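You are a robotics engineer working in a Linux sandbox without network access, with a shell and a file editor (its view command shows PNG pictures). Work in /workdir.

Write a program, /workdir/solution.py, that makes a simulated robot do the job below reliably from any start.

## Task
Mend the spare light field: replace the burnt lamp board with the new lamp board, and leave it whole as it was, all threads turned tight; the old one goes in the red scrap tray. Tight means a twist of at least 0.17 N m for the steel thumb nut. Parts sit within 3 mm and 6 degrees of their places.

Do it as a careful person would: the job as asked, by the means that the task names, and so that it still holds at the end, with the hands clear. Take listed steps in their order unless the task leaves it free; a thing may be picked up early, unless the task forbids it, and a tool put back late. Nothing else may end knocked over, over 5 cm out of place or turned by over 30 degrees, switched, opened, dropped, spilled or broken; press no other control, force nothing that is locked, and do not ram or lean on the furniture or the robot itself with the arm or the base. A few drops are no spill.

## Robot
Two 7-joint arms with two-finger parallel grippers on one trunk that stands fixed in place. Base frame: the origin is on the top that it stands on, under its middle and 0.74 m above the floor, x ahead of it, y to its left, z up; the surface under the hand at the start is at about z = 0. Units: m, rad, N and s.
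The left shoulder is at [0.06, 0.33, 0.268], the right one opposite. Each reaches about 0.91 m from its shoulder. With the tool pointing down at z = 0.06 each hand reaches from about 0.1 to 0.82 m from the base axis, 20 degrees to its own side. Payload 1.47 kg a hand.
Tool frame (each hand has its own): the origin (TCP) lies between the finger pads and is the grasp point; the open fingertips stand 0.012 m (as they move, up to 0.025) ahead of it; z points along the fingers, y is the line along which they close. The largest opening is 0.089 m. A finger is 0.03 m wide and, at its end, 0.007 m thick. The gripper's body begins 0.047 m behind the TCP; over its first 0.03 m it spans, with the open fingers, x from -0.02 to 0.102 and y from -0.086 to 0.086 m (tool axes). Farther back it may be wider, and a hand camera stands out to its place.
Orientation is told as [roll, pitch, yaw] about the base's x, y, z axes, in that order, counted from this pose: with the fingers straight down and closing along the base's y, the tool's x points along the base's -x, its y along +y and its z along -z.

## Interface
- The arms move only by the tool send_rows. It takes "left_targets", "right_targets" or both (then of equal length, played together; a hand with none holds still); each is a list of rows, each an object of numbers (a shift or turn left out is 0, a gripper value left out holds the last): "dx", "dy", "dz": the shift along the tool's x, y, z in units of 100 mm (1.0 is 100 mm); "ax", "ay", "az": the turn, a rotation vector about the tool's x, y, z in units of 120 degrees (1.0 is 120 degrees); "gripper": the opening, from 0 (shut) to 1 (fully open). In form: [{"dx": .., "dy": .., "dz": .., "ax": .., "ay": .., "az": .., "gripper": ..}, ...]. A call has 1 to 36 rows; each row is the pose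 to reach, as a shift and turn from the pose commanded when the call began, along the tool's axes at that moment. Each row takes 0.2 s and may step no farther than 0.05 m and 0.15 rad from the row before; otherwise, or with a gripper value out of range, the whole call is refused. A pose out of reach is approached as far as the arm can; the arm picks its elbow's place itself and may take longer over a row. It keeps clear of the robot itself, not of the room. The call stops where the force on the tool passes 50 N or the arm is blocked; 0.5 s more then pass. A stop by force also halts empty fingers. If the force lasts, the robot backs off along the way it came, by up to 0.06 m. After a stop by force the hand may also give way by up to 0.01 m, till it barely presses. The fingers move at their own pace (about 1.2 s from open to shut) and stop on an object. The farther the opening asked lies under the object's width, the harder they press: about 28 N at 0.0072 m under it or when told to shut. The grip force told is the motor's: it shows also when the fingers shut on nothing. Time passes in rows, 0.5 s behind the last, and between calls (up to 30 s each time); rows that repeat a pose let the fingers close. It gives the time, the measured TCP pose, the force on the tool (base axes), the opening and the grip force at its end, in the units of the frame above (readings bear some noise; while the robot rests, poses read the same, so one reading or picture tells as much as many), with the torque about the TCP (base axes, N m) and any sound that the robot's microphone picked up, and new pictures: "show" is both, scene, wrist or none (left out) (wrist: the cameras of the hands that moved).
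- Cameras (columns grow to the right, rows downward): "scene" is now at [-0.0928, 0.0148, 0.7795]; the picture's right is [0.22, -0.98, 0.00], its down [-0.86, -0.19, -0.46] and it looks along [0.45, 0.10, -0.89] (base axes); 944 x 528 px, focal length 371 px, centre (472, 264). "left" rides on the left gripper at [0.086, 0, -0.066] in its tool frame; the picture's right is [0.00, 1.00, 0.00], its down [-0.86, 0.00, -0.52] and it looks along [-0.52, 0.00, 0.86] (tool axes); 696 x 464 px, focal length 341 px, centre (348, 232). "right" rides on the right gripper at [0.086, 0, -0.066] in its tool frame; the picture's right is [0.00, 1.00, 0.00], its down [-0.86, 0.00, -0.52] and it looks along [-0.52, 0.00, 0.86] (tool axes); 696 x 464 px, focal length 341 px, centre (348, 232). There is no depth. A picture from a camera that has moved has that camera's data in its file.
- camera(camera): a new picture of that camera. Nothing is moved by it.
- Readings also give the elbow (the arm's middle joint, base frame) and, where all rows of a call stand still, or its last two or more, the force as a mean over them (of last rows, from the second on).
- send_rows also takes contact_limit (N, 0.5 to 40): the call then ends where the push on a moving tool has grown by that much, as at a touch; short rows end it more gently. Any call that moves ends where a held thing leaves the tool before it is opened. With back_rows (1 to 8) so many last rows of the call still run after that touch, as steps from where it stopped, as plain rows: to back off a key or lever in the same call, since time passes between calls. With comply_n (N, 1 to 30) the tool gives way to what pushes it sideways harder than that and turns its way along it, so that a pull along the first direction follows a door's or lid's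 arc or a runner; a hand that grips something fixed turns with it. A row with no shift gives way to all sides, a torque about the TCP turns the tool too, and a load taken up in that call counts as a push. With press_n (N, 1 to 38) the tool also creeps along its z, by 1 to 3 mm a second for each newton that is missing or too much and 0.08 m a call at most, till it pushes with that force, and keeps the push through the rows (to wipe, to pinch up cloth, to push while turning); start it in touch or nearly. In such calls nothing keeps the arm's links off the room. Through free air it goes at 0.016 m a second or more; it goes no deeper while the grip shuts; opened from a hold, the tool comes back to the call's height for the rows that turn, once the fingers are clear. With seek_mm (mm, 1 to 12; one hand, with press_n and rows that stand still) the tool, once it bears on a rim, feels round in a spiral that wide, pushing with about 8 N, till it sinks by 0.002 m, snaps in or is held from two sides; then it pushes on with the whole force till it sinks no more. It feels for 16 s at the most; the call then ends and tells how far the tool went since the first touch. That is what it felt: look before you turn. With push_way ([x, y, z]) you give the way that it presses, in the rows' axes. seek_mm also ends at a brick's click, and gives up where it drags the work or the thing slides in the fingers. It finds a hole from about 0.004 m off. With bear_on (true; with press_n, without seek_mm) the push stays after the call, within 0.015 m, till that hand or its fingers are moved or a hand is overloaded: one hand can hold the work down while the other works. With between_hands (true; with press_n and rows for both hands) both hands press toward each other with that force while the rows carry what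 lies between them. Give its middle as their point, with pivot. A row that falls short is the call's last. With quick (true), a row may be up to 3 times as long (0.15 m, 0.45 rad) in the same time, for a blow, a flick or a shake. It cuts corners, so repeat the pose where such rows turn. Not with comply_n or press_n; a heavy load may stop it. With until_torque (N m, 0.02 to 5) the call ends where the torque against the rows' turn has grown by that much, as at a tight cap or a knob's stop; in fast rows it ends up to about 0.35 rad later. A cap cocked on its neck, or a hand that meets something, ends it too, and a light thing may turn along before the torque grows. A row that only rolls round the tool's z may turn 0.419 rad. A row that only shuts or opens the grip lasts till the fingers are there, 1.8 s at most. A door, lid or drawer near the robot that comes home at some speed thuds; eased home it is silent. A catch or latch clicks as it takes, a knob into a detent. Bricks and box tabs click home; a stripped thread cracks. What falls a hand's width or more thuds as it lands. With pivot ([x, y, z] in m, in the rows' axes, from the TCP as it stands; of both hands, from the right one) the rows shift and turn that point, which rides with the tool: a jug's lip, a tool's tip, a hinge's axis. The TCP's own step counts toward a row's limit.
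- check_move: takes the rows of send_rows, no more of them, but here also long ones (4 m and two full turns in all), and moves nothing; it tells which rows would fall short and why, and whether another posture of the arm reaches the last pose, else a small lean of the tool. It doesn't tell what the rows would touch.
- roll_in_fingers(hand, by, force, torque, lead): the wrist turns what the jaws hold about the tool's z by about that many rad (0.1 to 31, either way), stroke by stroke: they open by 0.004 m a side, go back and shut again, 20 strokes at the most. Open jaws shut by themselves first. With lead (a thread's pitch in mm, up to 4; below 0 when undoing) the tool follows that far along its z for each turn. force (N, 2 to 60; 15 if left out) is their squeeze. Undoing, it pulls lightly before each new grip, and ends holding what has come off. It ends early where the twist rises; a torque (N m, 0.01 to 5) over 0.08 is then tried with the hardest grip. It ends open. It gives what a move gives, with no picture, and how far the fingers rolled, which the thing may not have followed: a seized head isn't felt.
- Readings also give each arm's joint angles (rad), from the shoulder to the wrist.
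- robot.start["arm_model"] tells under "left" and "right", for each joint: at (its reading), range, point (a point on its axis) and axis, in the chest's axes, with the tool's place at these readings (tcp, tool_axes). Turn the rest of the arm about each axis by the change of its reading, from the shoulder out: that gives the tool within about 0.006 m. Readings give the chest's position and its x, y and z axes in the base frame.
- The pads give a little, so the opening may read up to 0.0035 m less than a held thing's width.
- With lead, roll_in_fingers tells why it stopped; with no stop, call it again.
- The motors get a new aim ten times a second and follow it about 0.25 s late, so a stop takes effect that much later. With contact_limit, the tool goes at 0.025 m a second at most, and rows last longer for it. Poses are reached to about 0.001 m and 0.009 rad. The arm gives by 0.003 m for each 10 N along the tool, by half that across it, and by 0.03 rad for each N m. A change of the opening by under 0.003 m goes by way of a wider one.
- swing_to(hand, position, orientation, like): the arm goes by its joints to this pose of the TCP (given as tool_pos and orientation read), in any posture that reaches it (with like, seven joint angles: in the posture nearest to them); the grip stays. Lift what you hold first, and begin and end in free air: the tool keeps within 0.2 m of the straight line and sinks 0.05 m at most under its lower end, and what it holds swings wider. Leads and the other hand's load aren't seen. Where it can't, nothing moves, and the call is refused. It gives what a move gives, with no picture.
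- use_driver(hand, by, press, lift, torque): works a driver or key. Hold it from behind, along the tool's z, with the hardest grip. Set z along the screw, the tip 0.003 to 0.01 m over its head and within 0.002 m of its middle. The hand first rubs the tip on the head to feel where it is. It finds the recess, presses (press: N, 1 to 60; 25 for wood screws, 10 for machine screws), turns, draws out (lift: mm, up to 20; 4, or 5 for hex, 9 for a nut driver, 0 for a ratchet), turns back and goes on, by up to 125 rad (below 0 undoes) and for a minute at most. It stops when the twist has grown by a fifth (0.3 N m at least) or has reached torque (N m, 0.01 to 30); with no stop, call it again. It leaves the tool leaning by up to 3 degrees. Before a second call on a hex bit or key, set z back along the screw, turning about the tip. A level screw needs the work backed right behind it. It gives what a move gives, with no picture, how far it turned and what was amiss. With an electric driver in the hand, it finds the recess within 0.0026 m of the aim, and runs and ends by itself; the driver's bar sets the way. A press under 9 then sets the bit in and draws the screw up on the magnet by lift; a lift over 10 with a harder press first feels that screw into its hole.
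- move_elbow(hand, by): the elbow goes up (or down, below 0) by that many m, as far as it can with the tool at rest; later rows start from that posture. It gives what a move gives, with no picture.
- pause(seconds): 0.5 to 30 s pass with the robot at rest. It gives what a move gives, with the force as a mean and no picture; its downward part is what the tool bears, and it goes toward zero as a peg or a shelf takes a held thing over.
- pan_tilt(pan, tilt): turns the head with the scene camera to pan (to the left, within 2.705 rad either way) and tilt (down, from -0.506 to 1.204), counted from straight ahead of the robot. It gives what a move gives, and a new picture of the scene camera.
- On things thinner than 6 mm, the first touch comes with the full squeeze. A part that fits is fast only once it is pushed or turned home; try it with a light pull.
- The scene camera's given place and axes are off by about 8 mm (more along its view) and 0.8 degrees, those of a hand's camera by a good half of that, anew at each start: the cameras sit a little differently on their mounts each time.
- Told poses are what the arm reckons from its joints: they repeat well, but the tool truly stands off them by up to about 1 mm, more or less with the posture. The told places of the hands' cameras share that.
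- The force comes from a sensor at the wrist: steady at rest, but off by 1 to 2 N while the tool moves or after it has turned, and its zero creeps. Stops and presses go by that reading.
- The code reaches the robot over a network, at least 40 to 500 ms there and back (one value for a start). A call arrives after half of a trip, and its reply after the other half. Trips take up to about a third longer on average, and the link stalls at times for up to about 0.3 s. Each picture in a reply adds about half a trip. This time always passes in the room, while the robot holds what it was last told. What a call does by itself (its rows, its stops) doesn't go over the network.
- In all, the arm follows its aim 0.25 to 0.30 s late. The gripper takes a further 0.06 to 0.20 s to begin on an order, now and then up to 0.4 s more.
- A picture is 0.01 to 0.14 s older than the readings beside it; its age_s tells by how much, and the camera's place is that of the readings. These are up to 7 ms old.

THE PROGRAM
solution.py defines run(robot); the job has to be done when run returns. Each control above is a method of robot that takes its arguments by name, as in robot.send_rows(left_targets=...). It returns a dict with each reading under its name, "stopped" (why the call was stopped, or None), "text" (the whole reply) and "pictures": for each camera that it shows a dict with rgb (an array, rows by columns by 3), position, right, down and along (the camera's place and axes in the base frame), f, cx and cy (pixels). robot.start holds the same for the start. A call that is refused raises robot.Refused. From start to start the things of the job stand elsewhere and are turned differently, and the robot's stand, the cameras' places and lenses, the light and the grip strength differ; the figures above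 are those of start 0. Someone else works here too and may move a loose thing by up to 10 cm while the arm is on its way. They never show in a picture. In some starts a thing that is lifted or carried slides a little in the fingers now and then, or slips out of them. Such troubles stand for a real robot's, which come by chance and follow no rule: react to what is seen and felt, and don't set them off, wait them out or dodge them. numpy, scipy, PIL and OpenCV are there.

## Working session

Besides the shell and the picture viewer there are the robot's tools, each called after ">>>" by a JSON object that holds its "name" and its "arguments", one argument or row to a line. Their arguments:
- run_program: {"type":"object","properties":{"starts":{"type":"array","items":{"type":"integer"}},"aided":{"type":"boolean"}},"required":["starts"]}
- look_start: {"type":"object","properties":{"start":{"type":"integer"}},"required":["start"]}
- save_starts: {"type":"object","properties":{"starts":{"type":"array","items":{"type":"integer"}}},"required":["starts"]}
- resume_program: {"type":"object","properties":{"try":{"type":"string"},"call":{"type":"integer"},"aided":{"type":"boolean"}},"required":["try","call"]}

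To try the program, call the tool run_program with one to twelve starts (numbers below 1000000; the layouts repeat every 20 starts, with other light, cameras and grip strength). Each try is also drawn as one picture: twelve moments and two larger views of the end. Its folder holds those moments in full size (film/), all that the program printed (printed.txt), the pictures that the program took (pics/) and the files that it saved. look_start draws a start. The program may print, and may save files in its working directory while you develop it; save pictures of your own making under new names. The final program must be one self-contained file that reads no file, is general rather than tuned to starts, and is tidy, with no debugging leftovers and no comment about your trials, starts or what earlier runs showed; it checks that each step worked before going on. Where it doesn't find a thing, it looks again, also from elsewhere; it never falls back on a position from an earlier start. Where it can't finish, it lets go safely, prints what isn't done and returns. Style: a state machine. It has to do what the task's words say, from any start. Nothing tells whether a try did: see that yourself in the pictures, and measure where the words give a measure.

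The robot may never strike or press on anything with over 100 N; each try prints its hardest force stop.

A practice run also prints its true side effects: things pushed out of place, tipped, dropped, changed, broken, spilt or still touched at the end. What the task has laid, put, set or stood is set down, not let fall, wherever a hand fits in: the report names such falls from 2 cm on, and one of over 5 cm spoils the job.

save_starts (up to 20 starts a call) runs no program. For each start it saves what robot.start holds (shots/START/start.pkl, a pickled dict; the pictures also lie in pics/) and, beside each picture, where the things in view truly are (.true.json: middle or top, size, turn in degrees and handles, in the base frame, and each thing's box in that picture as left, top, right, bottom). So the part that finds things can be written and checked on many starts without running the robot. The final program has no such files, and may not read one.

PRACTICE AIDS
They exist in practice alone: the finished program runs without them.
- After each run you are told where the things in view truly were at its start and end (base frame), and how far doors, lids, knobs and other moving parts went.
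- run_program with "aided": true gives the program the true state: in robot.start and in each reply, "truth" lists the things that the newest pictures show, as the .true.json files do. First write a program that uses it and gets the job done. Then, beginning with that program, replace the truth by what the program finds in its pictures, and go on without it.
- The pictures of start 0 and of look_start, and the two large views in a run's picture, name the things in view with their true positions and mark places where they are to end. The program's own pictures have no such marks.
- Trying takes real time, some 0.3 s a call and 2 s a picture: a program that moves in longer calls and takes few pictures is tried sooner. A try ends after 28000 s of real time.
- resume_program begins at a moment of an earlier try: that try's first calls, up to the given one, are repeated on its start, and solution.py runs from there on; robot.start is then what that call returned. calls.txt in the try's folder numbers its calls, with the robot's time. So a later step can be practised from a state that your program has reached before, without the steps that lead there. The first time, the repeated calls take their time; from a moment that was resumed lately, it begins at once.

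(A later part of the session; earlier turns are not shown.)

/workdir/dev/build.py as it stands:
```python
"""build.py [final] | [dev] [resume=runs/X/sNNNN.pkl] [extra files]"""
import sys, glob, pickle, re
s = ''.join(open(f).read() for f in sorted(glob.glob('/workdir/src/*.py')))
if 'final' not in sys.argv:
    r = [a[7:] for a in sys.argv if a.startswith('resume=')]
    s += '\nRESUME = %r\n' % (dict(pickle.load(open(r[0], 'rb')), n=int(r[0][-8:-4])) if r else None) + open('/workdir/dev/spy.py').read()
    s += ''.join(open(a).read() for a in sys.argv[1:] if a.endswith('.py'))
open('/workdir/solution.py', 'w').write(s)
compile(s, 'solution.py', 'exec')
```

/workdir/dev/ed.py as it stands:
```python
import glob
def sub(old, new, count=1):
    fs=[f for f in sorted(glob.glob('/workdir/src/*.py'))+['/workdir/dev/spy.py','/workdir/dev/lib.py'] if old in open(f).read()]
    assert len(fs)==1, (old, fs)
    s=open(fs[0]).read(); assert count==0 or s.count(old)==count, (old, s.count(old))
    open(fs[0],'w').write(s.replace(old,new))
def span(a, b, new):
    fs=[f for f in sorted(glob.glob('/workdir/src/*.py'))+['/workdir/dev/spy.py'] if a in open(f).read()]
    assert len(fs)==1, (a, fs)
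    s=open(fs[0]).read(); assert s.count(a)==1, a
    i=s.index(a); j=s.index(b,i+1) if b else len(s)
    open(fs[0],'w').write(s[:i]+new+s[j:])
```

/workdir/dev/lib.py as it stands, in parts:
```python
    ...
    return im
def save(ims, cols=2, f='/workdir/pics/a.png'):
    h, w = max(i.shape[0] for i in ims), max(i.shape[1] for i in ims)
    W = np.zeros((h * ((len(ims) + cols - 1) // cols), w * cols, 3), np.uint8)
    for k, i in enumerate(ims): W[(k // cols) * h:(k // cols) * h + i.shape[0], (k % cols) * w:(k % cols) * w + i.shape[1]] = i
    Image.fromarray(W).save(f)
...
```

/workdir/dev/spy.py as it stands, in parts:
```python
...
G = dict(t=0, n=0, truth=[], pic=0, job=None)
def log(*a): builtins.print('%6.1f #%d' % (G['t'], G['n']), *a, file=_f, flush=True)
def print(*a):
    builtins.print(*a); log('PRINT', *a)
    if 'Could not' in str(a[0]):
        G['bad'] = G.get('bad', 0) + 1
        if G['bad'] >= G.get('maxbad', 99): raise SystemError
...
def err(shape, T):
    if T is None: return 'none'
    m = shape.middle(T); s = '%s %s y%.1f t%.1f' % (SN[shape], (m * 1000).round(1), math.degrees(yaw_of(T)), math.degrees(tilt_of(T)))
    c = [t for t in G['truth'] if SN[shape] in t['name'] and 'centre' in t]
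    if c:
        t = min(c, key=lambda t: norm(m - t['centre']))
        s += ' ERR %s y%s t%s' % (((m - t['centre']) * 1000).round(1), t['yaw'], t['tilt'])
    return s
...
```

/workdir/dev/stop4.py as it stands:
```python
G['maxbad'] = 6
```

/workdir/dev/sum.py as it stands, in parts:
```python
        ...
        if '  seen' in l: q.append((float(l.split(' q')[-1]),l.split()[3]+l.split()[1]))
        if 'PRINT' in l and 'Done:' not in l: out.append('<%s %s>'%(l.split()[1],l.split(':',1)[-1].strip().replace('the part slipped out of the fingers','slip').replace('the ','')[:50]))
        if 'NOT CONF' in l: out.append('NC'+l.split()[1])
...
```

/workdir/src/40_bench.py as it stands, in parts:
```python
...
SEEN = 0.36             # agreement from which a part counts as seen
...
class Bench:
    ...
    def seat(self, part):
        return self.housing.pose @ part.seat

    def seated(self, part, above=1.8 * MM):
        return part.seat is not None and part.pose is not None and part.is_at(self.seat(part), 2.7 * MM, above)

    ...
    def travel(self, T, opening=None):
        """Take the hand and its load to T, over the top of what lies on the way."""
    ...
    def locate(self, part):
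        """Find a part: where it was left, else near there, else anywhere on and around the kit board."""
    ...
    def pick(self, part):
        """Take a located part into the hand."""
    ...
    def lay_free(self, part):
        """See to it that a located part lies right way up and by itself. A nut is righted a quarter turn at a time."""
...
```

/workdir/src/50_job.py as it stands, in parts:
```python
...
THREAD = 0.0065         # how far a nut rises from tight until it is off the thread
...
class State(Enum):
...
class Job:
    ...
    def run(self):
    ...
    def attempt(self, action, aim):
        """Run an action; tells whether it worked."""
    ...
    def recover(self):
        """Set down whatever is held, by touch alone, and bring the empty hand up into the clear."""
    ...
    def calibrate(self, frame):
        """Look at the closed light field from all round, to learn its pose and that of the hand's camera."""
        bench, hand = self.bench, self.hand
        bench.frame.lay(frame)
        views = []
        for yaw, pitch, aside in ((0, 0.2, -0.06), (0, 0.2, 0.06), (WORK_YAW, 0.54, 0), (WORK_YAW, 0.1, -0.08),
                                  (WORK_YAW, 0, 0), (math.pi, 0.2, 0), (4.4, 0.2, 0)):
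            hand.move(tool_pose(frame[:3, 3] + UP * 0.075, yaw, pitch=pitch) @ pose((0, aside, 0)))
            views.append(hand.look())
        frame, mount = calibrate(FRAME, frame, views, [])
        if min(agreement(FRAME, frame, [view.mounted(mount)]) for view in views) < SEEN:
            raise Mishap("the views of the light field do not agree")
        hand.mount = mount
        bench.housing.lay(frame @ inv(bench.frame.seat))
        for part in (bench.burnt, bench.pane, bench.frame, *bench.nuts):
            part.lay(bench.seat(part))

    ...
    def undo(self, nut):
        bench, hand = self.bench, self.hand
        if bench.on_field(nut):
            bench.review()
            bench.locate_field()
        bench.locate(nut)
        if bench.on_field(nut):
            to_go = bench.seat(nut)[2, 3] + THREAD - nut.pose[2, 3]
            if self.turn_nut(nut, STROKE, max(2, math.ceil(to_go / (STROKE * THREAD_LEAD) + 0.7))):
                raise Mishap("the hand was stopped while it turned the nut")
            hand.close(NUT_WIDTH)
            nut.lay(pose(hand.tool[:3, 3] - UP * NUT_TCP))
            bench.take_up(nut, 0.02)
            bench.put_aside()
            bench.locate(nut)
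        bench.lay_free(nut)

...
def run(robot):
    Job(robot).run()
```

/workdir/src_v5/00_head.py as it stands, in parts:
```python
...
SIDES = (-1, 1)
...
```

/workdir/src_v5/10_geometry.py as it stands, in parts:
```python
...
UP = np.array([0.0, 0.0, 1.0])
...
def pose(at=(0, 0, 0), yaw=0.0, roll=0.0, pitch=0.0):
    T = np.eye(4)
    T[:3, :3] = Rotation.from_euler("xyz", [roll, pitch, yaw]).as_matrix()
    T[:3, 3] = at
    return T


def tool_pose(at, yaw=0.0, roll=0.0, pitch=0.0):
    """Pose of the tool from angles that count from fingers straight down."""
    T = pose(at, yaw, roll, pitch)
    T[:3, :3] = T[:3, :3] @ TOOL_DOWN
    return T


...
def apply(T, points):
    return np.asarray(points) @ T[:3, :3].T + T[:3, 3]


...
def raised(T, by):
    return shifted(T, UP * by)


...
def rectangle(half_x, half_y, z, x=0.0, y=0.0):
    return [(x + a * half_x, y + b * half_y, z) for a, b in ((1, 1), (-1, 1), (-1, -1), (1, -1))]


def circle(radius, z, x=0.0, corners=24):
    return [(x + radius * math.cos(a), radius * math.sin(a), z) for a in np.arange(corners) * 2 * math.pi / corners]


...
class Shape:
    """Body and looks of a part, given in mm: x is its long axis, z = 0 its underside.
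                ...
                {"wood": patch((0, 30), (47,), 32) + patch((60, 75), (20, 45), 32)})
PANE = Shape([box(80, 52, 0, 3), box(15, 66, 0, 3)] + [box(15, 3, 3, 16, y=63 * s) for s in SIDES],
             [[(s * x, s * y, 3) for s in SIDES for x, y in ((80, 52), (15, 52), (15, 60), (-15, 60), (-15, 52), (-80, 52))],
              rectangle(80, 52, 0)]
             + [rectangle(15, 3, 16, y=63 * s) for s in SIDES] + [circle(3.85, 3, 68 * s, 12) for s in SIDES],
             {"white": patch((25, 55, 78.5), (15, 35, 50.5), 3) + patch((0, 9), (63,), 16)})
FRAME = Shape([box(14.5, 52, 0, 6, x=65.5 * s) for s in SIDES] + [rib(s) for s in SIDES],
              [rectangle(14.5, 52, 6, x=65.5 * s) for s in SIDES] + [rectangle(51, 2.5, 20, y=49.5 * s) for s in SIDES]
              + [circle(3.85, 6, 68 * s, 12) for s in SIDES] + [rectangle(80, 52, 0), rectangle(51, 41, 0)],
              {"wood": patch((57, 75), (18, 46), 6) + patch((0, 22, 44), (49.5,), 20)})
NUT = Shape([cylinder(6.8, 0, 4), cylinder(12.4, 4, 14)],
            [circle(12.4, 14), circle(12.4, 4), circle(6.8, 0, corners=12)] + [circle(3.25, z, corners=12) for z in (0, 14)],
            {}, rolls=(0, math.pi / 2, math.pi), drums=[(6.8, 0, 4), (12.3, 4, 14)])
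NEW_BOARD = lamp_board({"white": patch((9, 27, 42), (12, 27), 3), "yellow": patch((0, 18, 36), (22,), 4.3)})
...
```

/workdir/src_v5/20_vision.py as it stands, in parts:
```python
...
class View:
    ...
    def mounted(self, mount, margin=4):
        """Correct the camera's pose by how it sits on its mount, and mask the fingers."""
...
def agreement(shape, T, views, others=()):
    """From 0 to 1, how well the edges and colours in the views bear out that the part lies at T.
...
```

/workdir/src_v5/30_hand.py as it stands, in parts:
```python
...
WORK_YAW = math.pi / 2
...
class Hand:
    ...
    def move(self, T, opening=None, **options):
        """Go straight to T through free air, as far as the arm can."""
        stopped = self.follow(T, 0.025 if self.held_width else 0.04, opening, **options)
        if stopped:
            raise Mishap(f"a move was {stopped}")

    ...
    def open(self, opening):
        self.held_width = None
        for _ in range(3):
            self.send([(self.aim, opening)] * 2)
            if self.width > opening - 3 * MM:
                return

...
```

```bash
cd /workdir && cat > dev/mont.py <<'E'
"""mont.py cols scale run:n n .. : montage of the pictures of unaided runs"""
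import sys,cv2,numpy as np
cols,k=int(sys.argv[1]),float(sys.argv[2]); ims=[]
for a in sys.argv[3:]:
    if ':' in a: run,a=a.split(':')
    im=cv2.resize(cv2.imread('/workdir/runs/%s/pics/%03d_left.png'%(run,int(a))),None,fx=k,fy=k,interpolation=cv2.INTER_AREA)
    cv2.putText(im,run[4:]+' '+a,(4,14),0,0.45,(0,255,255),1); ims.append(im)
while len(ims)%cols: ims.append(0*ims[0])
cv2.imwrite('/workdir/pics/a.png',np.vstack([np.hstack(ims[i:i+cols]) for i in range(0,len(ims),cols)]))
E
python dev/mont.py 3 0.7 028_start205:434 440 444 446 453 455
```

```text
(no output)
```

View /workdir/pics/a.png

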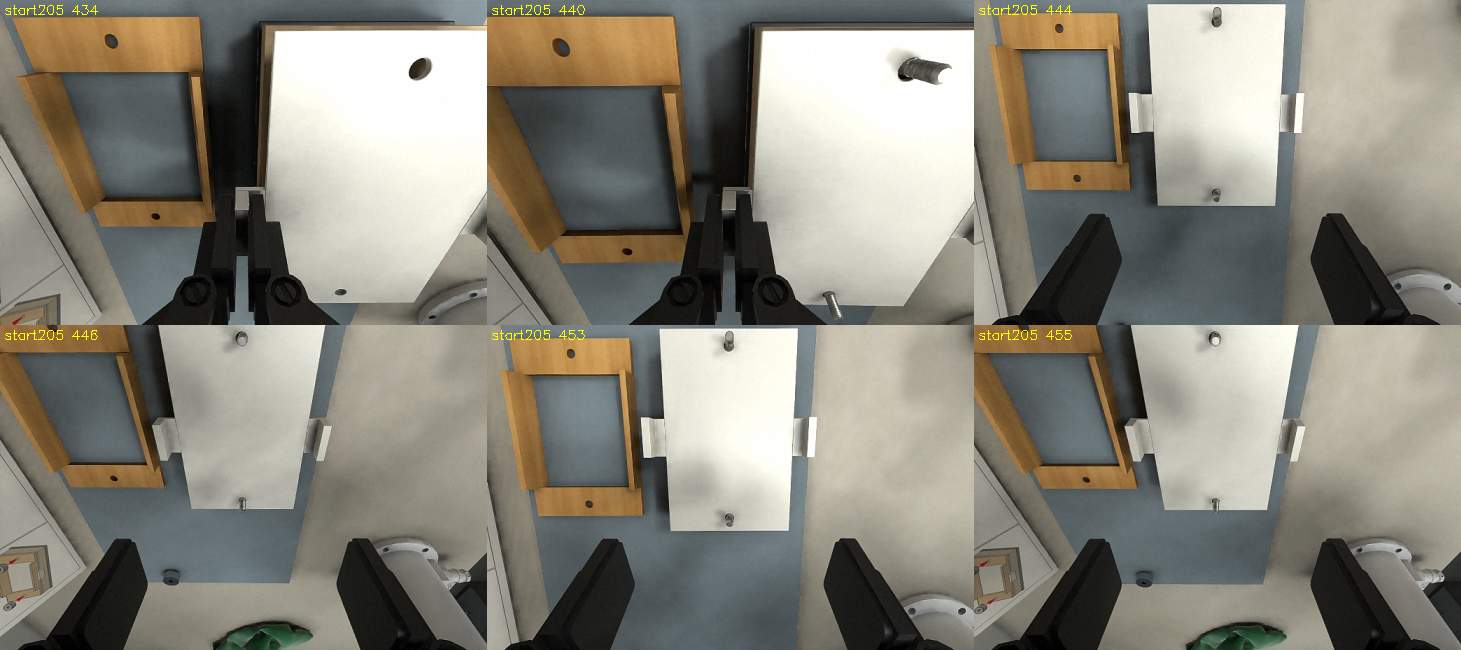

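```bash
cd /workdir && python - <<'E'
exec(open('dev/ed.py').read())
sub("if min(agreement(FRAME, frame, [view.mounted(mount)]) for view in views) < SEEN:","if np.median([agreement(FRAME, frame, [view.mounted(mount)]) for view in views]) < 1.2 * SEEN:")
sub("to_go = bench.seat(nut)[2, 3] + THREAD - nut.pose[2, 3]","to_go = THREAD if bench.seated(nut) else bench.seat(nut)[2, 3] + THREAD - nut.pose[2, 3]")
sub('''             [[(s * x, s * y, 3) for s in SIDES for x, y in ((80, 52), (15, 52), (15, 60), (-15, 60), (-15, 52), (-80, 52))],
              rectangle(80, 52, 0)]
''','''             [[(s * x, s * y, 3) for s in SIDES for x, y in PANE_SIDE], rectangle(80, 52, 0)]
''')
sub('''PANE = Shape(''','''PANE_SIDE = ((80, 52), (15, 52), (15, 60), (-15, 60), (-15, 52), (-80, 52))
PANE = Shape(''')
sub('''circle(6.8, 0, corners=12)] + [circle''','''circle(6.8, 0, corners=12)]
            + [circle''')
E
sed -i "s/if 'PRINT' in l and 'Done:' not in l:/if 'PRINT' in l and 'Done:' not in l and 'is tight' not in l:/" dev/sum.py
python dev/build.py dev dev/stop4.py
```

```text
(no output)
```

>>> {"name": "run_program", "arguments": {
  "starts": [208,209,210,211,212,213,214,215],
  "aided": true
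}}

```text
start 208: the program ran to its end; ended at 1087 s after 591 calls; force stops 0; side effects: none; picture: runs/030_start208/film.png
truly, at the start (base frame, m): light field housing middle [0.288, 0.095, 0.036], turned -90.0 degrees; new lamp board middle [0.43, 0.295, 0.018], turned -90.0 degrees; opal pane middle [0.288, 0.095, 0.049], turned -90.0 degrees; wooden field frame middle [0.288, 0.095, 0.054], turned -90.0 degrees; steel thumb nut middle [0.288, 0.163, 0.057], turned -90.0 degrees; steel thumb nut middle [0.288, 0.027, 0.057], turned -90.0 degrees; scrap tray top [0.275, -0.105, 0.013], turned 90.0 degrees; light field leaflet middle [0.605, 0.095, 0.133], turned -90.0 degrees; red scrap tray middle [0.275, -0.105, 0.02], turned -90.0 degrees; repair kit board middle [0.35, 0.095, 0.005], turned -90.0 degrees
truly, at the end (base frame, m): light field housing middle [0.288, 0.095, 0.036], turned -90.0 degrees; opal pane middle [0.288, 0.096, 0.049], turned -90.0 degrees; wooden field frame middle [0.289, 0.095, 0.054], turned -90.0 degrees; steel thumb nut middle [0.288, 0.163, 0.057], turned -152.0 degrees; steel thumb nut middle [0.288, 0.027, 0.057], turned -131.0 degrees; burnt lamp board middle [0.275, -0.105, 0.022], turned -90.0 degrees; scrap tray top [0.275, -0.105, 0.013], turned 90.0 degrees; repair kit board middle [0.35, 0.095, 0.005], turned -90.0 degrees; light field leaflet middle [0.605, 0.095, 0.133], turned -90.0 degrees; red scrap tray middle [0.275, -0.105, 0.02], turned -90.0 degrees
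A thumb nut is tight at 0.31 N m.
Could not turn the second thumb nut tight yet: the thumb nut is no longer where it was
A thumb nut is tight at 0.34 N m.
Done: the light field is closed with the new lamp board, and the burnt one lies in the scrap tray.

start 209: the program ran to its end; ended at 1169 s after 560 calls; force stops 0; side effects: none; picture: runs/030_start209/film.png
truly, at the start (base frame, m): light field housing middle [0.238, 0.045, 0.036], turned -90.0 degrees; new lamp board middle [0.4, 0.263, 0.018], turned -91.0 degrees; opal pane middle [0.238, 0.045, 0.049], turned -90.0 degrees; wooden field frame middle [0.238, 0.045, 0.054], turned -90.0 degrees; steel thumb nut middle [0.238, 0.113, 0.057], turned -90.0 degrees; steel thumb nut middle [0.238, -0.023, 0.057], turned -90.0 degrees; scrap tray top [0.225, -0.155, 0.013], turned 90.0 degrees; light field leaflet middle [0.554, 0.004, 0.133], turned -90.0 degrees; red scrap tray middle [0.225, -0.155, 0.02], turned -90.0 degrees; repair kit board middle [0.3, 0.045, 0.005], turned -90.0 degrees
truly, at the end (base frame, m): light field housing middle [0.238, 0.045, 0.036], turned -91.0 degrees; opal pane middle [0.238, 0.045, 0.049], turned -90.0 degrees; wooden field frame middle [0.238, 0.045, 0.054], turned -91.0 degrees; steel thumb nut middle [0.239, 0.113, 0.057], turned -125.0 degrees; steel thumb nut middle [0.237, -0.023, 0.057], turned 177.0 degrees; burnt lamp board middle [0.225, -0.156, 0.022], turned -90.0 degrees; scrap tray top [0.225, -0.155, 0.013], turned 90.0 degrees; repair kit board middle [0.3, 0.045, 0.005], turned -90.0 degrees; light field leaflet middle [0.554, 0.004, 0.133], turned -90.0 degrees; red scrap tray middle [0.225, -0.155, 0.02], turned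 -90.0 degrees
A thumb nut is tight at 0.32 N m.
A thumb nut is tight at 0.29 N m.
Done: the light field is closed with the new lamp board, and the burnt one lies in the scrap tray.

start 210: the program ran to its end; ended at 1210 s after 635 calls; force stops 0; side effects: none; picture: runs/030_start210/film.png
truly, at the start (base frame, m): light field housing middle [0.288, -0.055, 0.036], turned -90.0 degrees; new lamp board middle [0.44, 0.172, 0.018], turned -23.0 degrees; opal pane middle [0.288, -0.055, 0.049], turned -90.0 degrees; wooden field frame middle [0.288, -0.055, 0.054], turned -90.0 degrees; steel thumb nut middle [0.288, 0.013, 0.057], turned -90.0 degrees; steel thumb nut middle [0.288, -0.123, 0.057], turned -90.0 degrees; scrap tray top [0.275, -0.255, 0.013], turned 90.0 degrees; light field leaflet middle [0.613, -0.01, 0.133], turned -90.0 degrees; repair kit board middle [0.35, -0.055, 0.005], turned -90.0 degrees; red scrap tray middle [0.275, -0.255, 0.02], turned -90.0 degrees
truly, at the end (base frame, m): light field housing middle [0.289, -0.055, 0.036], turned -90.0 degrees; opal pane middle [0.288, -0.055, 0.049], turned -90.0 degrees; wooden field frame middle [0.289, -0.055, 0.054], turned -90.0 degrees; steel thumb nut middle [0.288, 0.013, 0.057], turned 173.0 degrees; steel thumb nut middle [0.289, -0.123, 0.057], turned -123.0 degrees; burnt lamp board middle [0.275, -0.254, 0.022], turned -90.0 degrees; scrap tray top [0.275, -0.255, 0.013], turned 90.0 degrees; repair kit board middle [0.35, -0.055, 0.005], turned -90.0 degrees; light field leaflet middle [0.613, -0.01, 0.133], turned -90.0 degrees; red scrap tray middle [0.275, -0.255, 0.02], turned -90.0 degrees
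A thumb nut is tight at 0.41 N m.
A thumb nut is tight at 0.35 N m.
Done: the light field is closed with the new lamp board, and the burnt one lies in the scrap tray.

start 211: the program ran to its end; ended at 1014 s after 582 calls; force stops 0; side effects: none; picture: runs/030_start211/film.png
truly, at the start (base frame, m): light field housing middle [0.224, 0.048, 0.036], turned -90.0 degrees; new lamp board middle [0.391, 0.109, 0.018], turned -94.0 degrees; opal pane middle [0.224, 0.048, 0.049], turned -90.0 degrees; wooden field frame middle [0.224, 0.048, 0.054], turned -90.0 degrees; steel thumb nut middle [0.224, 0.116, 0.057], turned -90.0 degrees; steel thumb nut middle [0.225, -0.02, 0.057], turned -90.0 degrees; scrap tray top [0.212, -0.152, 0.013], turned 90.0 degrees; light field leaflet middle [0.568, 0.179, 0.133], turned -86.0 degrees; red scrap tray middle [0.212, -0.152, 0.02], turned -90.0 degrees; repair kit board middle [0.286, 0.049, 0.005], turned -90.0 degrees
truly, at the end (base frame, m): light field housing middle [0.224, 0.048, 0.036], turned -90.0 degrees; opal pane middle [0.224, 0.048, 0.049], turned -90.0 degrees; wooden field frame middle [0.224, 0.048, 0.054], turned -90.0 degrees; steel thumb nut middle [0.224, 0.116, 0.057], turned -126.0 degrees; steel thumb nut middle [0.224, -0.02, 0.057], turned -126.0 degrees; burnt lamp board middle [0.212, -0.151, 0.022], turned -90.0 degrees; scrap tray top [0.212, -0.152, 0.013], turned 90.0 degrees; repair kit board middle [0.286, 0.049, 0.005], turned -90.0 degrees; red scrap tray middle [0.212, -0.152, 0.02], turned -90.0 degrees; light field leaflet middle [0.568, 0.179, 0.133], turned -86.0 degrees
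A thumb nut is tight at 0.35 N m.
A thumb nut is tight at 0.37 N m.
Done: the light field is closed with the new lamp board, and the burnt one lies in the scrap tray.

start 212: the program ran to its end; ended at 982 s after 554 calls; force stops 0; side effects: none; picture: runs/030_start212/film.png
truly, at the start (base frame, m): light field housing middle [0.288, 0.095, 0.036], turned -90.0 degrees; new lamp board middle [0.433, 0.146, 0.018], turned 8.0 degrees; opal pane middle [0.288, 0.095, 0.049], turned -90.0 degrees; wooden field frame middle [0.288, 0.095, 0.054], turned -90.0 degrees; steel thumb nut middle [0.288, 0.163, 0.057], turned -90.0 degrees; steel thumb nut middle [0.288, 0.027, 0.057], turned -90.0 degrees; scrap tray top [0.275, -0.105, 0.013], turned 90.0 degrees; light field leaflet middle [0.621, 0.106, 0.133], turned -93.0 degrees; repair kit board middle [0.35, 0.095, 0.005], turned -90.0 degrees; red scrap tray middle [0.275, -0.105, 0.02], turned -90.0 degrees
truly, at the end (base frame, m): light field housing middle [0.288, 0.095, 0.036], turned -90.0 degrees; opal pane middle [0.288, 0.095, 0.049], turned -90.0 degrees; wooden field frame middle [0.288, 0.095, 0.054], turned -90.0 degrees; steel thumb nut middle [0.287, 0.163, 0.057], turned -157.0 degrees; steel thumb nut middle [0.288, 0.027, 0.057], turned -126.0 degrees; burnt lamp board middle [0.276, -0.105, 0.022], turned -90.0 degrees; scrap tray top [0.275, -0.105, 0.013], turned 90.0 degrees; repair kit board middle [0.35, 0.095, 0.005], turned -90.0 degrees; light field leaflet middle [0.621, 0.106, 0.133], turned -93.0 degrees; red scrap tray middle [0.275, -0.105, 0.02], turned -90.0 degrees
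A thumb nut is tight at 0.38 N m.
A thumb nut is tight at 0.31 N m.
Done: the light field is closed with the new lamp board, and the burnt one lies in the scrap tray.

start 213: the program ran to its end; ended at 958 s after 566 calls; force stops 0; side effects: none; picture: runs/030_start213/film.png
truly, at the start (base frame, m): light field housing middle [0.238, -0.005, 0.036], turned -90.0 degrees; new lamp board middle [0.386, 0.118, 0.018], turned -96.0 degrees; opal pane middle [0.238, -0.005, 0.049], turned -90.0 degrees; wooden field frame middle [0.238, -0.005, 0.054], turned -90.0 degrees; steel thumb nut middle [0.238, 0.063, 0.057], turned -90.0 degrees; steel thumb nut middle [0.238, -0.073, 0.057], turned -90.0 degrees; scrap tray top [0.225, -0.205, 0.013], turned 90.0 degrees; light field leaflet middle [0.556, 0.009, 0.133], turned -91.0 degrees; repair kit board middle [0.3, -0.005, 0.005], turned -90.0 degrees; red scrap tray middle [0.225, -0.205, 0.02], turned -90.0 degrees
truly, at the end (base frame, m): light field housing middle [0.237, -0.005, 0.036], turned -90.0 degrees; opal pane middle [0.238, -0.005, 0.049], turned -89.0 degrees; wooden field frame middle [0.238, -0.004, 0.054], turned -90.0 degrees; steel thumb nut middle [0.237, 0.063, 0.057], turned -126.0 degrees; steel thumb nut middle [0.238, -0.073, 0.057], turned -126.0 degrees; burnt lamp board middle [0.225, -0.204, 0.022], turned -90.0 degrees; scrap tray top [0.225, -0.205, 0.013], turned 90.0 degrees; repair kit board middle [0.3, -0.005, 0.005], turned -90.0 degrees; light field leaflet middle [0.556, 0.009, 0.133], turned -91.0 degrees; red scrap tray middle [0.225, -0.205, 0.02], turned -90.0 degrees
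A thumb nut is tight at 0.35 N m.
A thumb nut is tight at 0.37 N m.
Done: the light field is closed with the new lamp board, and the burnt one lies in the scrap tray.

start 214: the program ran to its end; ended at 998 s after 563 calls; force stops 0; side effects: none; picture: runs/030_start214/film.png
truly, at the start (base frame, m): light field housing middle [0.226, -0.004, 0.036], turned -89.0 degrees; new lamp board middle [0.395, 0.295, 0.016], turned -89.0 degrees; opal pane middle [0.226, -0.004, 0.049], turned -89.0 degrees; wooden field frame middle [0.226, -0.004, 0.054], turned -89.0 degrees; steel thumb nut middle [0.225, 0.064, 0.057], turned -89.0 degrees; steel thumb nut middle [0.226, -0.072, 0.057], turned -89.0 degrees; scrap tray top [0.215, -0.204, 0.013], turned 91.0 degrees; light field leaflet middle [0.546, -0.017, 0.133], turned -91.0 degrees; repair kit board middle [0.288, -0.003, 0.005], turned -89.0 degrees; red scrap tray middle [0.215, -0.204, 0.02], turned -89.0 degrees
truly, at the end (base frame, m): light field housing middle [0.225, -0.003, 0.036], turned -90.0 degrees; opal pane middle [0.225, -0.003, 0.049], turned -90.0 degrees; wooden field frame middle [0.226, -0.004, 0.054], turned -90.0 degrees; steel thumb nut middle [0.225, 0.065, 0.057], turned -158.0 degrees; steel thumb nut middle [0.225, -0.071, 0.057], turned -143.0 degrees; burnt lamp board middle [0.214, -0.203, 0.022], turned -90.0 degrees; scrap tray top [0.215, -0.204, 0.013], turned 91.0 degrees; repair kit board middle [0.288, -0.003, 0.005], turned -89.0 degrees; light field leaflet middle [0.546, -0.017, 0.133], turned -91.0 degrees; red scrap tray middle [0.215, -0.204, 0.02], turned -89.0 degrees
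A thumb nut is tight at 0.35 N m.
A thumb nut is tight at 0.30 N m.
Done: the light field is closed with the new lamp board, and the burnt one lies in the scrap tray.

start 215: the program ran to its end; ended at 1214 s after 637 calls; force stops 0; side effects: none; picture: runs/030_start215/film.png
truly, at the start (base frame, m): light field housing middle [0.288, -0.055, 0.036], turned -90.0 degrees; new lamp board middle [0.448, 0.21, 0.018], turned -115.0 degrees; opal pane middle [0.288, -0.055, 0.049], turned -90.0 degrees; wooden field frame middle [0.288, -0.055, 0.054], turned -90.0 degrees; steel thumb nut middle [0.288, 0.013, 0.057], turned -90.0 degrees; steel thumb nut middle [0.288, -0.123, 0.057], turned -90.0 degrees; scrap tray top [0.275, -0.255, 0.013], turned 90.0 degrees; light field leaflet middle [0.622, -0.038, 0.133], turned -92.0 degrees; repair kit board middle [0.35, -0.055, 0.005], turned -90.0 degrees; red scrap tray middle [0.275, -0.255, 0.02], turned -90.0 degrees
truly, at the end (base frame, m): light field housing middle [0.288, -0.055, 0.036], turned -90.0 degrees; opal pane middle [0.288, -0.055, 0.049], turned -90.0 degrees; wooden field frame middle [0.288, -0.056, 0.054], turned -90.0 degrees; steel thumb nut middle [0.288, 0.013, 0.057], turned -126.0 degrees; steel thumb nut middle [0.288, -0.123, 0.057], turned -141.0 degrees; burnt lamp board middle [0.277, -0.257, 0.022], turned -90.0 degrees; scrap tray top [0.275, -0.255, 0.013], turned 90.0 degrees; repair kit board middle [0.35, -0.055, 0.005], turned -90.0 degrees; light field leaflet middle [0.622, -0.038, 0.133], turned -92.0 degrees; red scrap tray middle [0.275, -0.255, 0.02], turned -90.0 degrees
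A thumb nut is tight at 0.33 N m.
A thumb nut is tight at 0.32 N m.
Done: the light field is closed with the new lamp board, and the burnt one lies in the scrap tray.
```

```bash
cd /workdir && python dev/sum.py 030
```

```text
030_start208 1087.4 el 0.35 F4 tz [0.38, 0.38] q [(0.53, 'red#228')] |new 0 |pan 0 |fra 0 |thu -0 |thu <#448 thumb nut is no longer where it was> |thu NC#462 -0 DONE
030_start209 1169.2 el 0.47 F4 tz [0.34, 0.3] q [(0.66, 'nut#190')] slid#244[0 0 3] |new 0 |pan 5 |fra slid#354[ 0  1 -3] 8 5 |thu 1 |thu -1 DONE
030_start210 1209.8 el 0.42 F6 tz [0.42, 0.38] q [(0.58, 'red#616')] |new 0 |pan 1 |fra 0 |thu -0 |thu 0 DONE
030_start211 1013.6 el 0.45 F4 tz [0.38, 0.38] q [(0.58, 'red#28')] |new -0 |pan slid#320[ 0  0 -3] 10 -0 |fra slid#362[ 0  2 -3] 8 -0 |thu 0 |thu -0 DONE
030_start212 981.5 el 0.47 F4 tz [0.39, 0.43] q [(0.58, 'nut#191')] |new 0 |pan 2 |fra -0 |thu -0 |thu -0 DONE
030_start213 958.4 el 0.48 F5 tz [0.43, 0.37] q [(0.72, 'nut#559')] |new 0 |pan 0 |fra 2 |thu -0 |thu -1 DONE
030_start214 998.4 el 0.48 F4 tz [0.41, 0.38] q [(0.54, 'nut#388')] slid#243[0 0 6] |new -0 |pan 1 |fra 0 |thu 0 |thu -0 DONE
030_start215 1214.0 el 0.42 F6 tz [0.38, 0.34] q [(0.51, 'red#251')] |new 1 |pan 1 |fra slid#403[ 0  1 -4] 8 3 |thu -0 |thu -0 DONE
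```

```bash
cd /workdir && ls pics | head -40; ls runs | head -20; python - <<'E'
import cv2,numpy as np
a=cv2.imread('runs/028_start205/pics/377_left.png'); b=cv2.imread('runs/028_start205/pics/410_left.png'); c=cv2.imread('runs/028_start205/pics/385_left.png'); d=cv2.imread('runs/028_start205/pics/336_left.png')
cv2.imwrite('pics/a.png',np.vstack([np.hstack([a,b]),np.hstack([c,d])]))
E
```

```text
a.png
m0.png
m12.png
m16.png
m4.png
m8.png
002_start0
003_start0
004_start0
005_start0
006_start1
006_start10
006_start14
006_start2
006_start3
006_start5
006_start6
006_start7
007_start10
007_start12
007_start3
007_start4
007_start8
007_start9
008_start3
009_start0
```

View /workdir/pics/a.png

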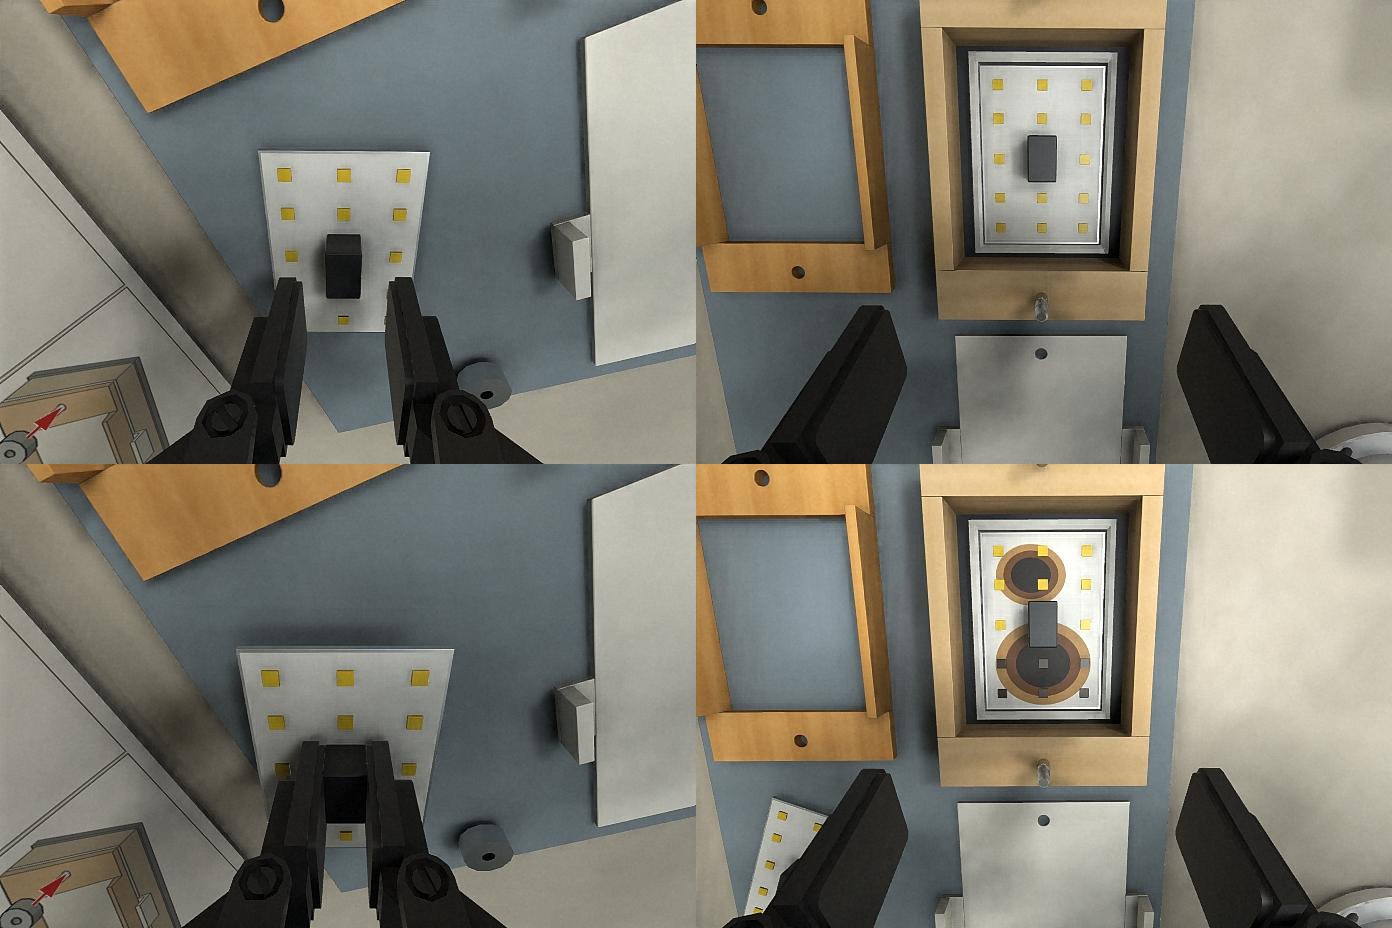

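```bash
cd /workdir && cat dev/inj.py; ls dev; cat > dev/tumble.py <<'E'
G['maxbad'] = 40
def _setup(job, robot):
    def _run():
        rng = np.random.default_rng(int(abs(robot.start['left_tool_pos'][1]) * 1e4))
        b, h = job.bench, job.hand; nut = b.nuts[0]
        def until(action, name):
            for k in range(6):
                if job.attempt(action, name): return k
                job.recover()
            raise SystemError
        until(job.survey, 'survey'); job.pending.remove(State.SURVEY)
        until(partial(job.undo, nut), 'undo')
        for k in range(5):
            def drop():
                b.locate(nut); b.lay_free(nut); b.pick(nut)
                at = apply(b.kit.pose, (rng.uniform(-0.08, 0.1), 0.05, 0.05))
                b.travel(tool_pose(at + UP * 0.04, WORK_YAW, pitch=rng.choice([0.8, 1.0, 1.15])))
                h.move(raised(h.aim, -rng.uniform(0.0, 0.035)))
                h.open(0.036)
            until(drop, 'drop')
            log('INJECT drop of nut'); job.recover()
            n = until(partial(job.undo, nut), 'right')
            print('righted after', n, err(NUT, nut.pose))
    job.run = _run
G['setup'] = _setup
E
python dev/build.py dev dev/tumble.py
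```

```text
G['maxbad'] = 13
def _setup(job, robot):
    G['rng'] = np.random.default_rng(int(robot.start['pictures']['scene']['rgb'].sum()) + int(time.time()) // 600)
    G['drops'] = 0; G['due'] = None
G['setup'] = _setup
def _plan(b, part, by):
    r = G['rng']; G['due'] = None
    if G['drops'] < G.get('maxdrops', 4) and not part.tumbled and r.random() < G.get('p', {}).get(part.shape, 0.35):
        G['due'] = int(r.choice([0, 0, 0, 1, 1, 1, 1, 2, 3]))
after(Bench, 'take_up', None, _plan)
def _inject(robot, k):
    b = G['job'].bench
    if G['due'] is None or not b.load or not b.hand.held_width or 'show' in k or 'contact_limit' in k: return
    G['due'] -= 1
    if G['due'] >= 0: return
    G['due'] = None; G['drops'] += 1
    rows = [dict(r) for r in k['left_targets']]; i = int(G['rng'].integers(len(rows)))
    rows = (rows + [dict(rows[-1]) for _ in range(4)])[:min(i + 4, 34)]
    for r in rows[min(i, 30):]: r['gripper'] = (b.hand.held_width + 0.009) / FULL_OPENING
    k['left_targets'] = rows + [dict(rows[-1], gripper=0)] * 2
    log('INJECT drop', b.load.name, i)
G['inject'] = _inject
base.py
build.py
crop.py
e1.py
e2.py
e3.py
e4.py
e5.py
e6.py
e7.py
e8.py
ed.py
inj.py
l.sh
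lib.py
mont.py
mounts.pkl
nudge.py
show.py
spy.py
stop4.py
sum.py
t1.py
t10.py
t11.py
t12.py
t2.py
t20.py
t21.py
t3.py
t4.py
t5.py
t6.py
t7.py
t8.py
t9.py
twist.py
v.py
```

>>> {"name": "run_program", "arguments": {
  "starts": [208,209,210,213],
  "aided": true
}}

```text
start 208: the program ran to its end; ended at 852 s after 467 calls; force stops 1, the hardest at 53 N; side effects: none; picture: runs/031_start208/film.png
truly, at the start (base frame, m): light field housing middle [0.288, 0.095, 0.036], turned -90.0 degrees; new lamp board middle [0.43, 0.295, 0.018], turned -90.0 degrees; opal pane middle [0.288, 0.095, 0.049], turned -90.0 degrees; wooden field frame middle [0.288, 0.095, 0.054], turned -90.0 degrees; steel thumb nut middle [0.288, 0.163, 0.057], turned -90.0 degrees; steel thumb nut middle [0.288, 0.027, 0.057], turned -90.0 degrees; scrap tray top [0.275, -0.105, 0.013], turned 90.0 degrees; light field leaflet middle [0.605, 0.095, 0.133], turned -90.0 degrees; red scrap tray middle [0.275, -0.105, 0.02], turned -90.0 degrees; repair kit board middle [0.35, 0.095, 0.005], turned -90.0 degrees
truly, at the end (base frame, m): light field housing middle [0.288, 0.095, 0.036], turned -90.0 degrees; new lamp board middle [0.43, 0.295, 0.018], turned -90.0 degrees; opal pane middle [0.288, 0.095, 0.049], turned -90.0 degrees; wooden field frame middle [0.288, 0.095, 0.054], turned -90.0 degrees; steel thumb nut middle [0.288, 0.163, 0.057], turned -91.0 degrees; steel thumb nut middle [0.37, -0.031, 0.016], turned -117.0 degrees; scrap tray top [0.275, -0.105, 0.013], turned 90.0 degrees; repair kit board middle [0.35, 0.095, 0.005], turned -90.0 degrees; red scrap tray middle [0.275, -0.105, 0.02], turned -90.0 degrees; light field leaflet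 middle [0.605, 0.095, 0.133], turned -90.0 degrees
righted after 0 nut [287.   -3.1  16. ] y90.0 t0.0 ERR [ 0.  -0.1  0. ] y-151.0 t0
Could not drop yet: a move was stopped in row 2 (left hand): the force on the tool passed its limit at 53 N (the readings are from after the stop); the commanded pose is now the measured one
righted after 0 nut [369.  -31.5  15.8] y90.0 t0.0 ERR [ 0.  -0.5 -0.2] y127.0 t0
righted after 0 nut [389.3 -60.6  15.9] y90.0 t0.0 ERR [-0.7 -0.6 -0.1] y-112.0 t0
righted after 0 nut [368.8 -31.3  16.1] y90.0 t0.0 ERR [-0.2 -0.3  0.1] y-49.0 t0
Could not drop yet: a move was stopped in row 1 (left hand): the force on the tool changed by as much as was asked; the commanded pose now lies on the row's line, as far along as the tool got
righted after 0 nut [369.8 -31.   15.5] y90.0 t0.0 ERR [-0.2 -0.  -0.5] y-117.0 t0

start 209: the program ran to its end; ended at 938 s after 443 calls; force stops 0; side effects: none; picture: runs/031_start209/film.png
truly, at the start (base frame, m): light field housing middle [0.238, 0.045, 0.036], turned -90.0 degrees; new lamp board middle [0.4, 0.263, 0.018], turned -91.0 degrees; opal pane middle [0.238, 0.045, 0.049], turned -90.0 degrees; wooden field frame middle [0.238, 0.045, 0.054], turned -90.0 degrees; steel thumb nut middle [0.238, 0.113, 0.057], turned -90.0 degrees; steel thumb nut middle [0.238, -0.023, 0.057], turned -90.0 degrees; scrap tray top [0.225, -0.155, 0.013], turned 90.0 degrees; light field leaflet middle [0.554, 0.004, 0.133], turned -90.0 degrees; red scrap tray middle [0.225, -0.155, 0.02], turned -90.0 degrees; repair kit board middle [0.3, 0.045, 0.005], turned -90.0 degrees
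truly, at the end (base frame, m): light field housing middle [0.238, 0.045, 0.036], turned -90.0 degrees; new lamp board middle [0.4, 0.263, 0.018], turned -91.0 degrees; opal pane middle [0.238, 0.045, 0.049], turned -90.0 degrees; wooden field frame middle [0.238, 0.045, 0.054], turned -90.0 degrees; steel thumb nut middle [0.238, 0.113, 0.057], turned -91.0 degrees; steel thumb nut middle [0.362, -0.077, 0.016], turned -113.0 degrees; scrap tray top [0.225, -0.155, 0.013], turned 90.0 degrees; repair kit board middle [0.3, 0.045, 0.005], turned -90.0 degrees; light field leaflet middle [0.554, 0.004, 0.133], turned -90.0 degrees; red scrap tray middle [0.225, -0.155, 0.02], turned -90.0 degrees
righted after 0 nut [350.5 170.   16. ] y90.0 t0.0 ERR [ 0.5 -0.  -0. ] y54.0 t0
righted after 0 nut [350.6 169.7  16. ] y90.0 t0.0 ERR [-0.4 -0.3  0. ] y-112.0 t0
righted after 0 nut [318.6 -81.   15.8] y90.0 t0.0 ERR [ 0.6 -0.  -0.2] y-112.0 t0
righted after 0 nut [350.7 169.6  16.2] y90.0 t0.0 ERR [-0.3 -0.4  0.2] y-112.0 t0
righted after 0 nut [362.4 -77.3  16. ] y90.0 t0.0 ERR [ 0.4 -0.3 -0. ] y-113.0 t0

start 210: the program ran to its end; ended at 1099 s after 575 calls; force stops 1, the hardest at 63 N; side effects: none; picture: runs/031_start210/film.png
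truly, at the start (base frame, m): light field housing middle [0.288, -0.055, 0.036], turned -90.0 degrees; new lamp board middle [0.44, 0.172, 0.018], turned -23.0 degrees; opal pane middle [0.288, -0.055, 0.049], turned -90.0 degrees; wooden field frame middle [0.288, -0.055, 0.054], turned -90.0 degrees; steel thumb nut middle [0.288, 0.013, 0.057], turned -90.0 degrees; steel thumb nut middle [0.288, -0.123, 0.057], turned -90.0 degrees; scrap tray top [0.275, -0.255, 0.013], turned 90.0 degrees; light field leaflet middle [0.613, -0.01, 0.133], turned -90.0 degrees; repair kit board middle [0.35, -0.055, 0.005], turned -90.0 degrees; red scrap tray middle [0.275, -0.255, 0.02], turned -90.0 degrees
truly, at the end (base frame, m): light field housing middle [0.287, -0.049, 0.036], turned -92.0 degrees; new lamp board middle [0.44, 0.172, 0.018], turned -23.0 degrees; opal pane middle [0.287, -0.049, 0.049], turned -92.0 degrees; wooden field frame middle [0.287, -0.049, 0.054], turned -92.0 degrees; steel thumb nut middle [0.289, 0.019, 0.057], turned -92.0 degrees; steel thumb nut middle [0.368, -0.181, 0.016], turned -52.0 degrees; scrap tray top [0.275, -0.255, 0.013], turned 90.0 degrees; repair kit board middle [0.35, -0.055, 0.005], turned -90.0 degrees; red scrap tray middle [0.275, -0.255, 0.02], turned -90.0 degrees; light field leaflet middle [0.613, -0.01, 0.133], turned -90.0 degrees
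righted after 0 nut [398.5  70.3  16.7] y90.0 t0.0 ERR [0.5 0.3 0.7] y-113.0 t0
righted after 0 nut [ 412.3 -175.4   16.2] y90.0 t0.0 ERR [0.3 0.6 0.2] y-113.0 t0
Could not drop yet: the part slipped out of the fingers
Could not drop yet: a move was stopped in row 2 (left hand): the force on the tool passed its limit at 63 N (the readings are from after the stop); the commanded pose is now the measured one
Could not drop yet: a move was stopped in row 1 (left hand): the force on the tool changed by as much as was asked; the commanded pose now lies on the row's line, as far along as the tool got
righted after 0 nut [398.7  70.6  16.3] y90.0 t0.0 ERR [ 0.7 -0.4  0.3] y-173.0 t0
righted after 0 nut [ 368.8 -181.8   16.1] y90.0 t0.0 ERR [0.8 0.2 0.1] y-99.0 t0
Could not drop yet: a move was stopped in row 1 (left hand): the force on the tool changed by as much as was asked; the commanded pose now lies on the row's line, as far along as the tool got
righted after 0 nut [ 368.1 -181.5   16.4] y90.0 t0.0 ERR [ 0.1 -0.5  0.4] y-52.0 t0

start 213: the program ran to its end; ended at 894 s after 503 calls; force stops 3, the hardest at 56 N; side effects: none; picture: runs/031_start213/film.png
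truly, at the start (base frame, m): light field housing middle [0.238, -0.005, 0.036], turned -90.0 degrees; new lamp board middle [0.386, 0.118, 0.018], turned -96.0 degrees; opal pane middle [0.238, -0.005, 0.049], turned -90.0 degrees; wooden field frame middle [0.238, -0.005, 0.054], turned -90.0 degrees; steel thumb nut middle [0.238, 0.063, 0.057], turned -90.0 degrees; steel thumb nut middle [0.238, -0.073, 0.057], turned -90.0 degrees; scrap tray top [0.225, -0.205, 0.013], turned 90.0 degrees; light field leaflet middle [0.556, 0.009, 0.133], turned -91.0 degrees; repair kit board middle [0.3, -0.005, 0.005], turned -90.0 degrees; red scrap tray middle [0.225, -0.205, 0.02], turned -90.0 degrees
truly, at the end (base frame, m): light field housing middle [0.237, -0.002, 0.036], turned -92.0 degrees; new lamp board middle [0.386, 0.118, 0.018], turned -96.0 degrees; opal pane middle [0.237, -0.002, 0.049], turned -92.0 degrees; wooden field frame middle [0.237, -0.002, 0.054], turned -92.0 degrees; steel thumb nut middle [0.239, 0.066, 0.057], turned -91.0 degrees; steel thumb nut middle [0.318, -0.154, 0.016], turned -37.0 degrees; scrap tray top [0.225, -0.205, 0.013], turned 90.0 degrees; red scrap tray middle [0.225, -0.205, 0.02], turned -90.0 degrees; repair kit board middle [0.3, -0.005, 0.005], turned -90.0 degrees; light field leaflet middle [0.556, 0.009, 0.133], turned -91.0 degrees
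righted after 0 nut [ 337.8 -162.2   15.8] y90.0 t0.0 ERR [-0.2 -0.2 -0.2] y67.0 t0
Could not drop yet: a move was stopped in row 1 (left hand): the force on the tool passed its limit at 50 N (the readings are from after the stop); the commanded pose is now the measured one
righted after 0 nut [ 317.7 -155.4   16. ] y90.0 t0.0 ERR [-0.3 -0.4  0. ] y7.0 t0
Could not drop yet: a move was stopped in row 1 (left hand): the force on the tool passed its limit at 50 N (the readings are from after the stop); the commanded pose is now the measured one
Could not drop yet: a move was stopped in row 2 (left hand): the force on the tool passed its limit at 56 N (the readings are from after the stop); the commanded pose is now the measured one
righted after 0 nut [ 325.8 -154.3   15.8] y90.0 t0.0 ERR [-0.2 -0.3 -0.2] y-157.0 t0
righted after 0 nut [ 337.9 -156.7   16. ] y90.0 t0.0 ERR [-0.1  0.3 -0. ] y22.0 t0
righted after 0 nut [ 318.3 -154.6   16.4] y90.0 t0.0 ERR [ 0.3 -0.6  0.4] y-37.0 t0
```

```bash
cd /workdir && cp final_028.py solution.py; for s in 208 209 210 213; do echo -n "$s: "; grep -E "INJECT|seen nut|righted" runs/031_start$s/log.txt | awk '/INJECT/{on=1; printf " | "} on&&/seen nut/{printf "%s ", $(NF-1)} /righted/{on=0}'; echo; done; grep -h -B3 "passed its limit" runs/031_start*/log.txt | grep "STOP" | sed -E 's/ +/ /g; s/ q \[.*\]//' | cut -c1-150
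```

```text
208:  | t0  | t0 t0  | t90 t90 t0  | t9 t0  | t0 t0 
209:  | t44 t0  | t90 t0  | t0 t0  | t0 t0  | t180 t90 t0 
210:  | t0 t0  | t180 t90 t0  | t0 t0  | t0 t0  | t0 t0 
213:  | t90 t0  | t0 t0  | t90 t0  | t90 t0  | t0 t0 
 288.9 #139 . send 2 p [304. 190.7 84.5] o [0.012, 0.818, 1.569] F [-0.2, 4.2, 2.3] Tz -0.12 w 0.0231 STOP stopped in row 2 (left hand): the force on 
 559.5 #285 . send 2 p [303.4 35.6 89.6] o [0.044, 1.021, 1.59] F [-1.4, 1.6, 3.8] Tz 0.01 w 0.0244 STOP stopped in row 2 (left hand): the force on th
 326.8 #165 . send 1 p [250.5 -23.7 79.7] o [-0.005, 1.138, 1.574] F [1.2, 0.7, -0.2] Tz -0.11 w 0.0232 STOP stopped in row 1 (left hand): the force o
 482.1 #259 . send 1 p [250.4 -42.7 80.9] o [-0.009, 1.152, 1.559] F [-0.3, -0.5, -0.6] Tz 0.03 w 0.0248 STOP stopped in row 1 (left hand): the force 
 539.9 #292 . send 2 p [250.5 -63.3 89.9] o [0.009, 0.809, 1.568] F [0.2, 0.5, 1.0] Tz -0.01 w 0.0248 STOP stopped in row 2 (left hand): the force on 
```

```bash
cd /workdir && python dev/build.py final && cp solution.py final_032.py && awk 'length>120' solution.py | wc -l; python - <<'E'
import ast,re
s=open('/workdir/solution.py').read(); t=ast.parse(s)
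names=[n.name for n in ast.walk(t) if isinstance(n,(ast.FunctionDef,ast.ClassDef))]+[x.id for n in t.body if isinstance(n,ast.Assign) for g in n.targets for x in ast.walk(g) if isinstance(x,ast.Name)]+[a.asname or a.name for n in t.body if isinstance(n,(ast.Import,ast.ImportFrom)) for a in n.names]
print('unused:',[n for n in names if len(re.findall(r'\b'+n+r'\b',s))<2])
E
md5sum solution.py
```

```text
0
unused: []
7690c12f420b3ff4fb145fade09ff77d  solution.py
```

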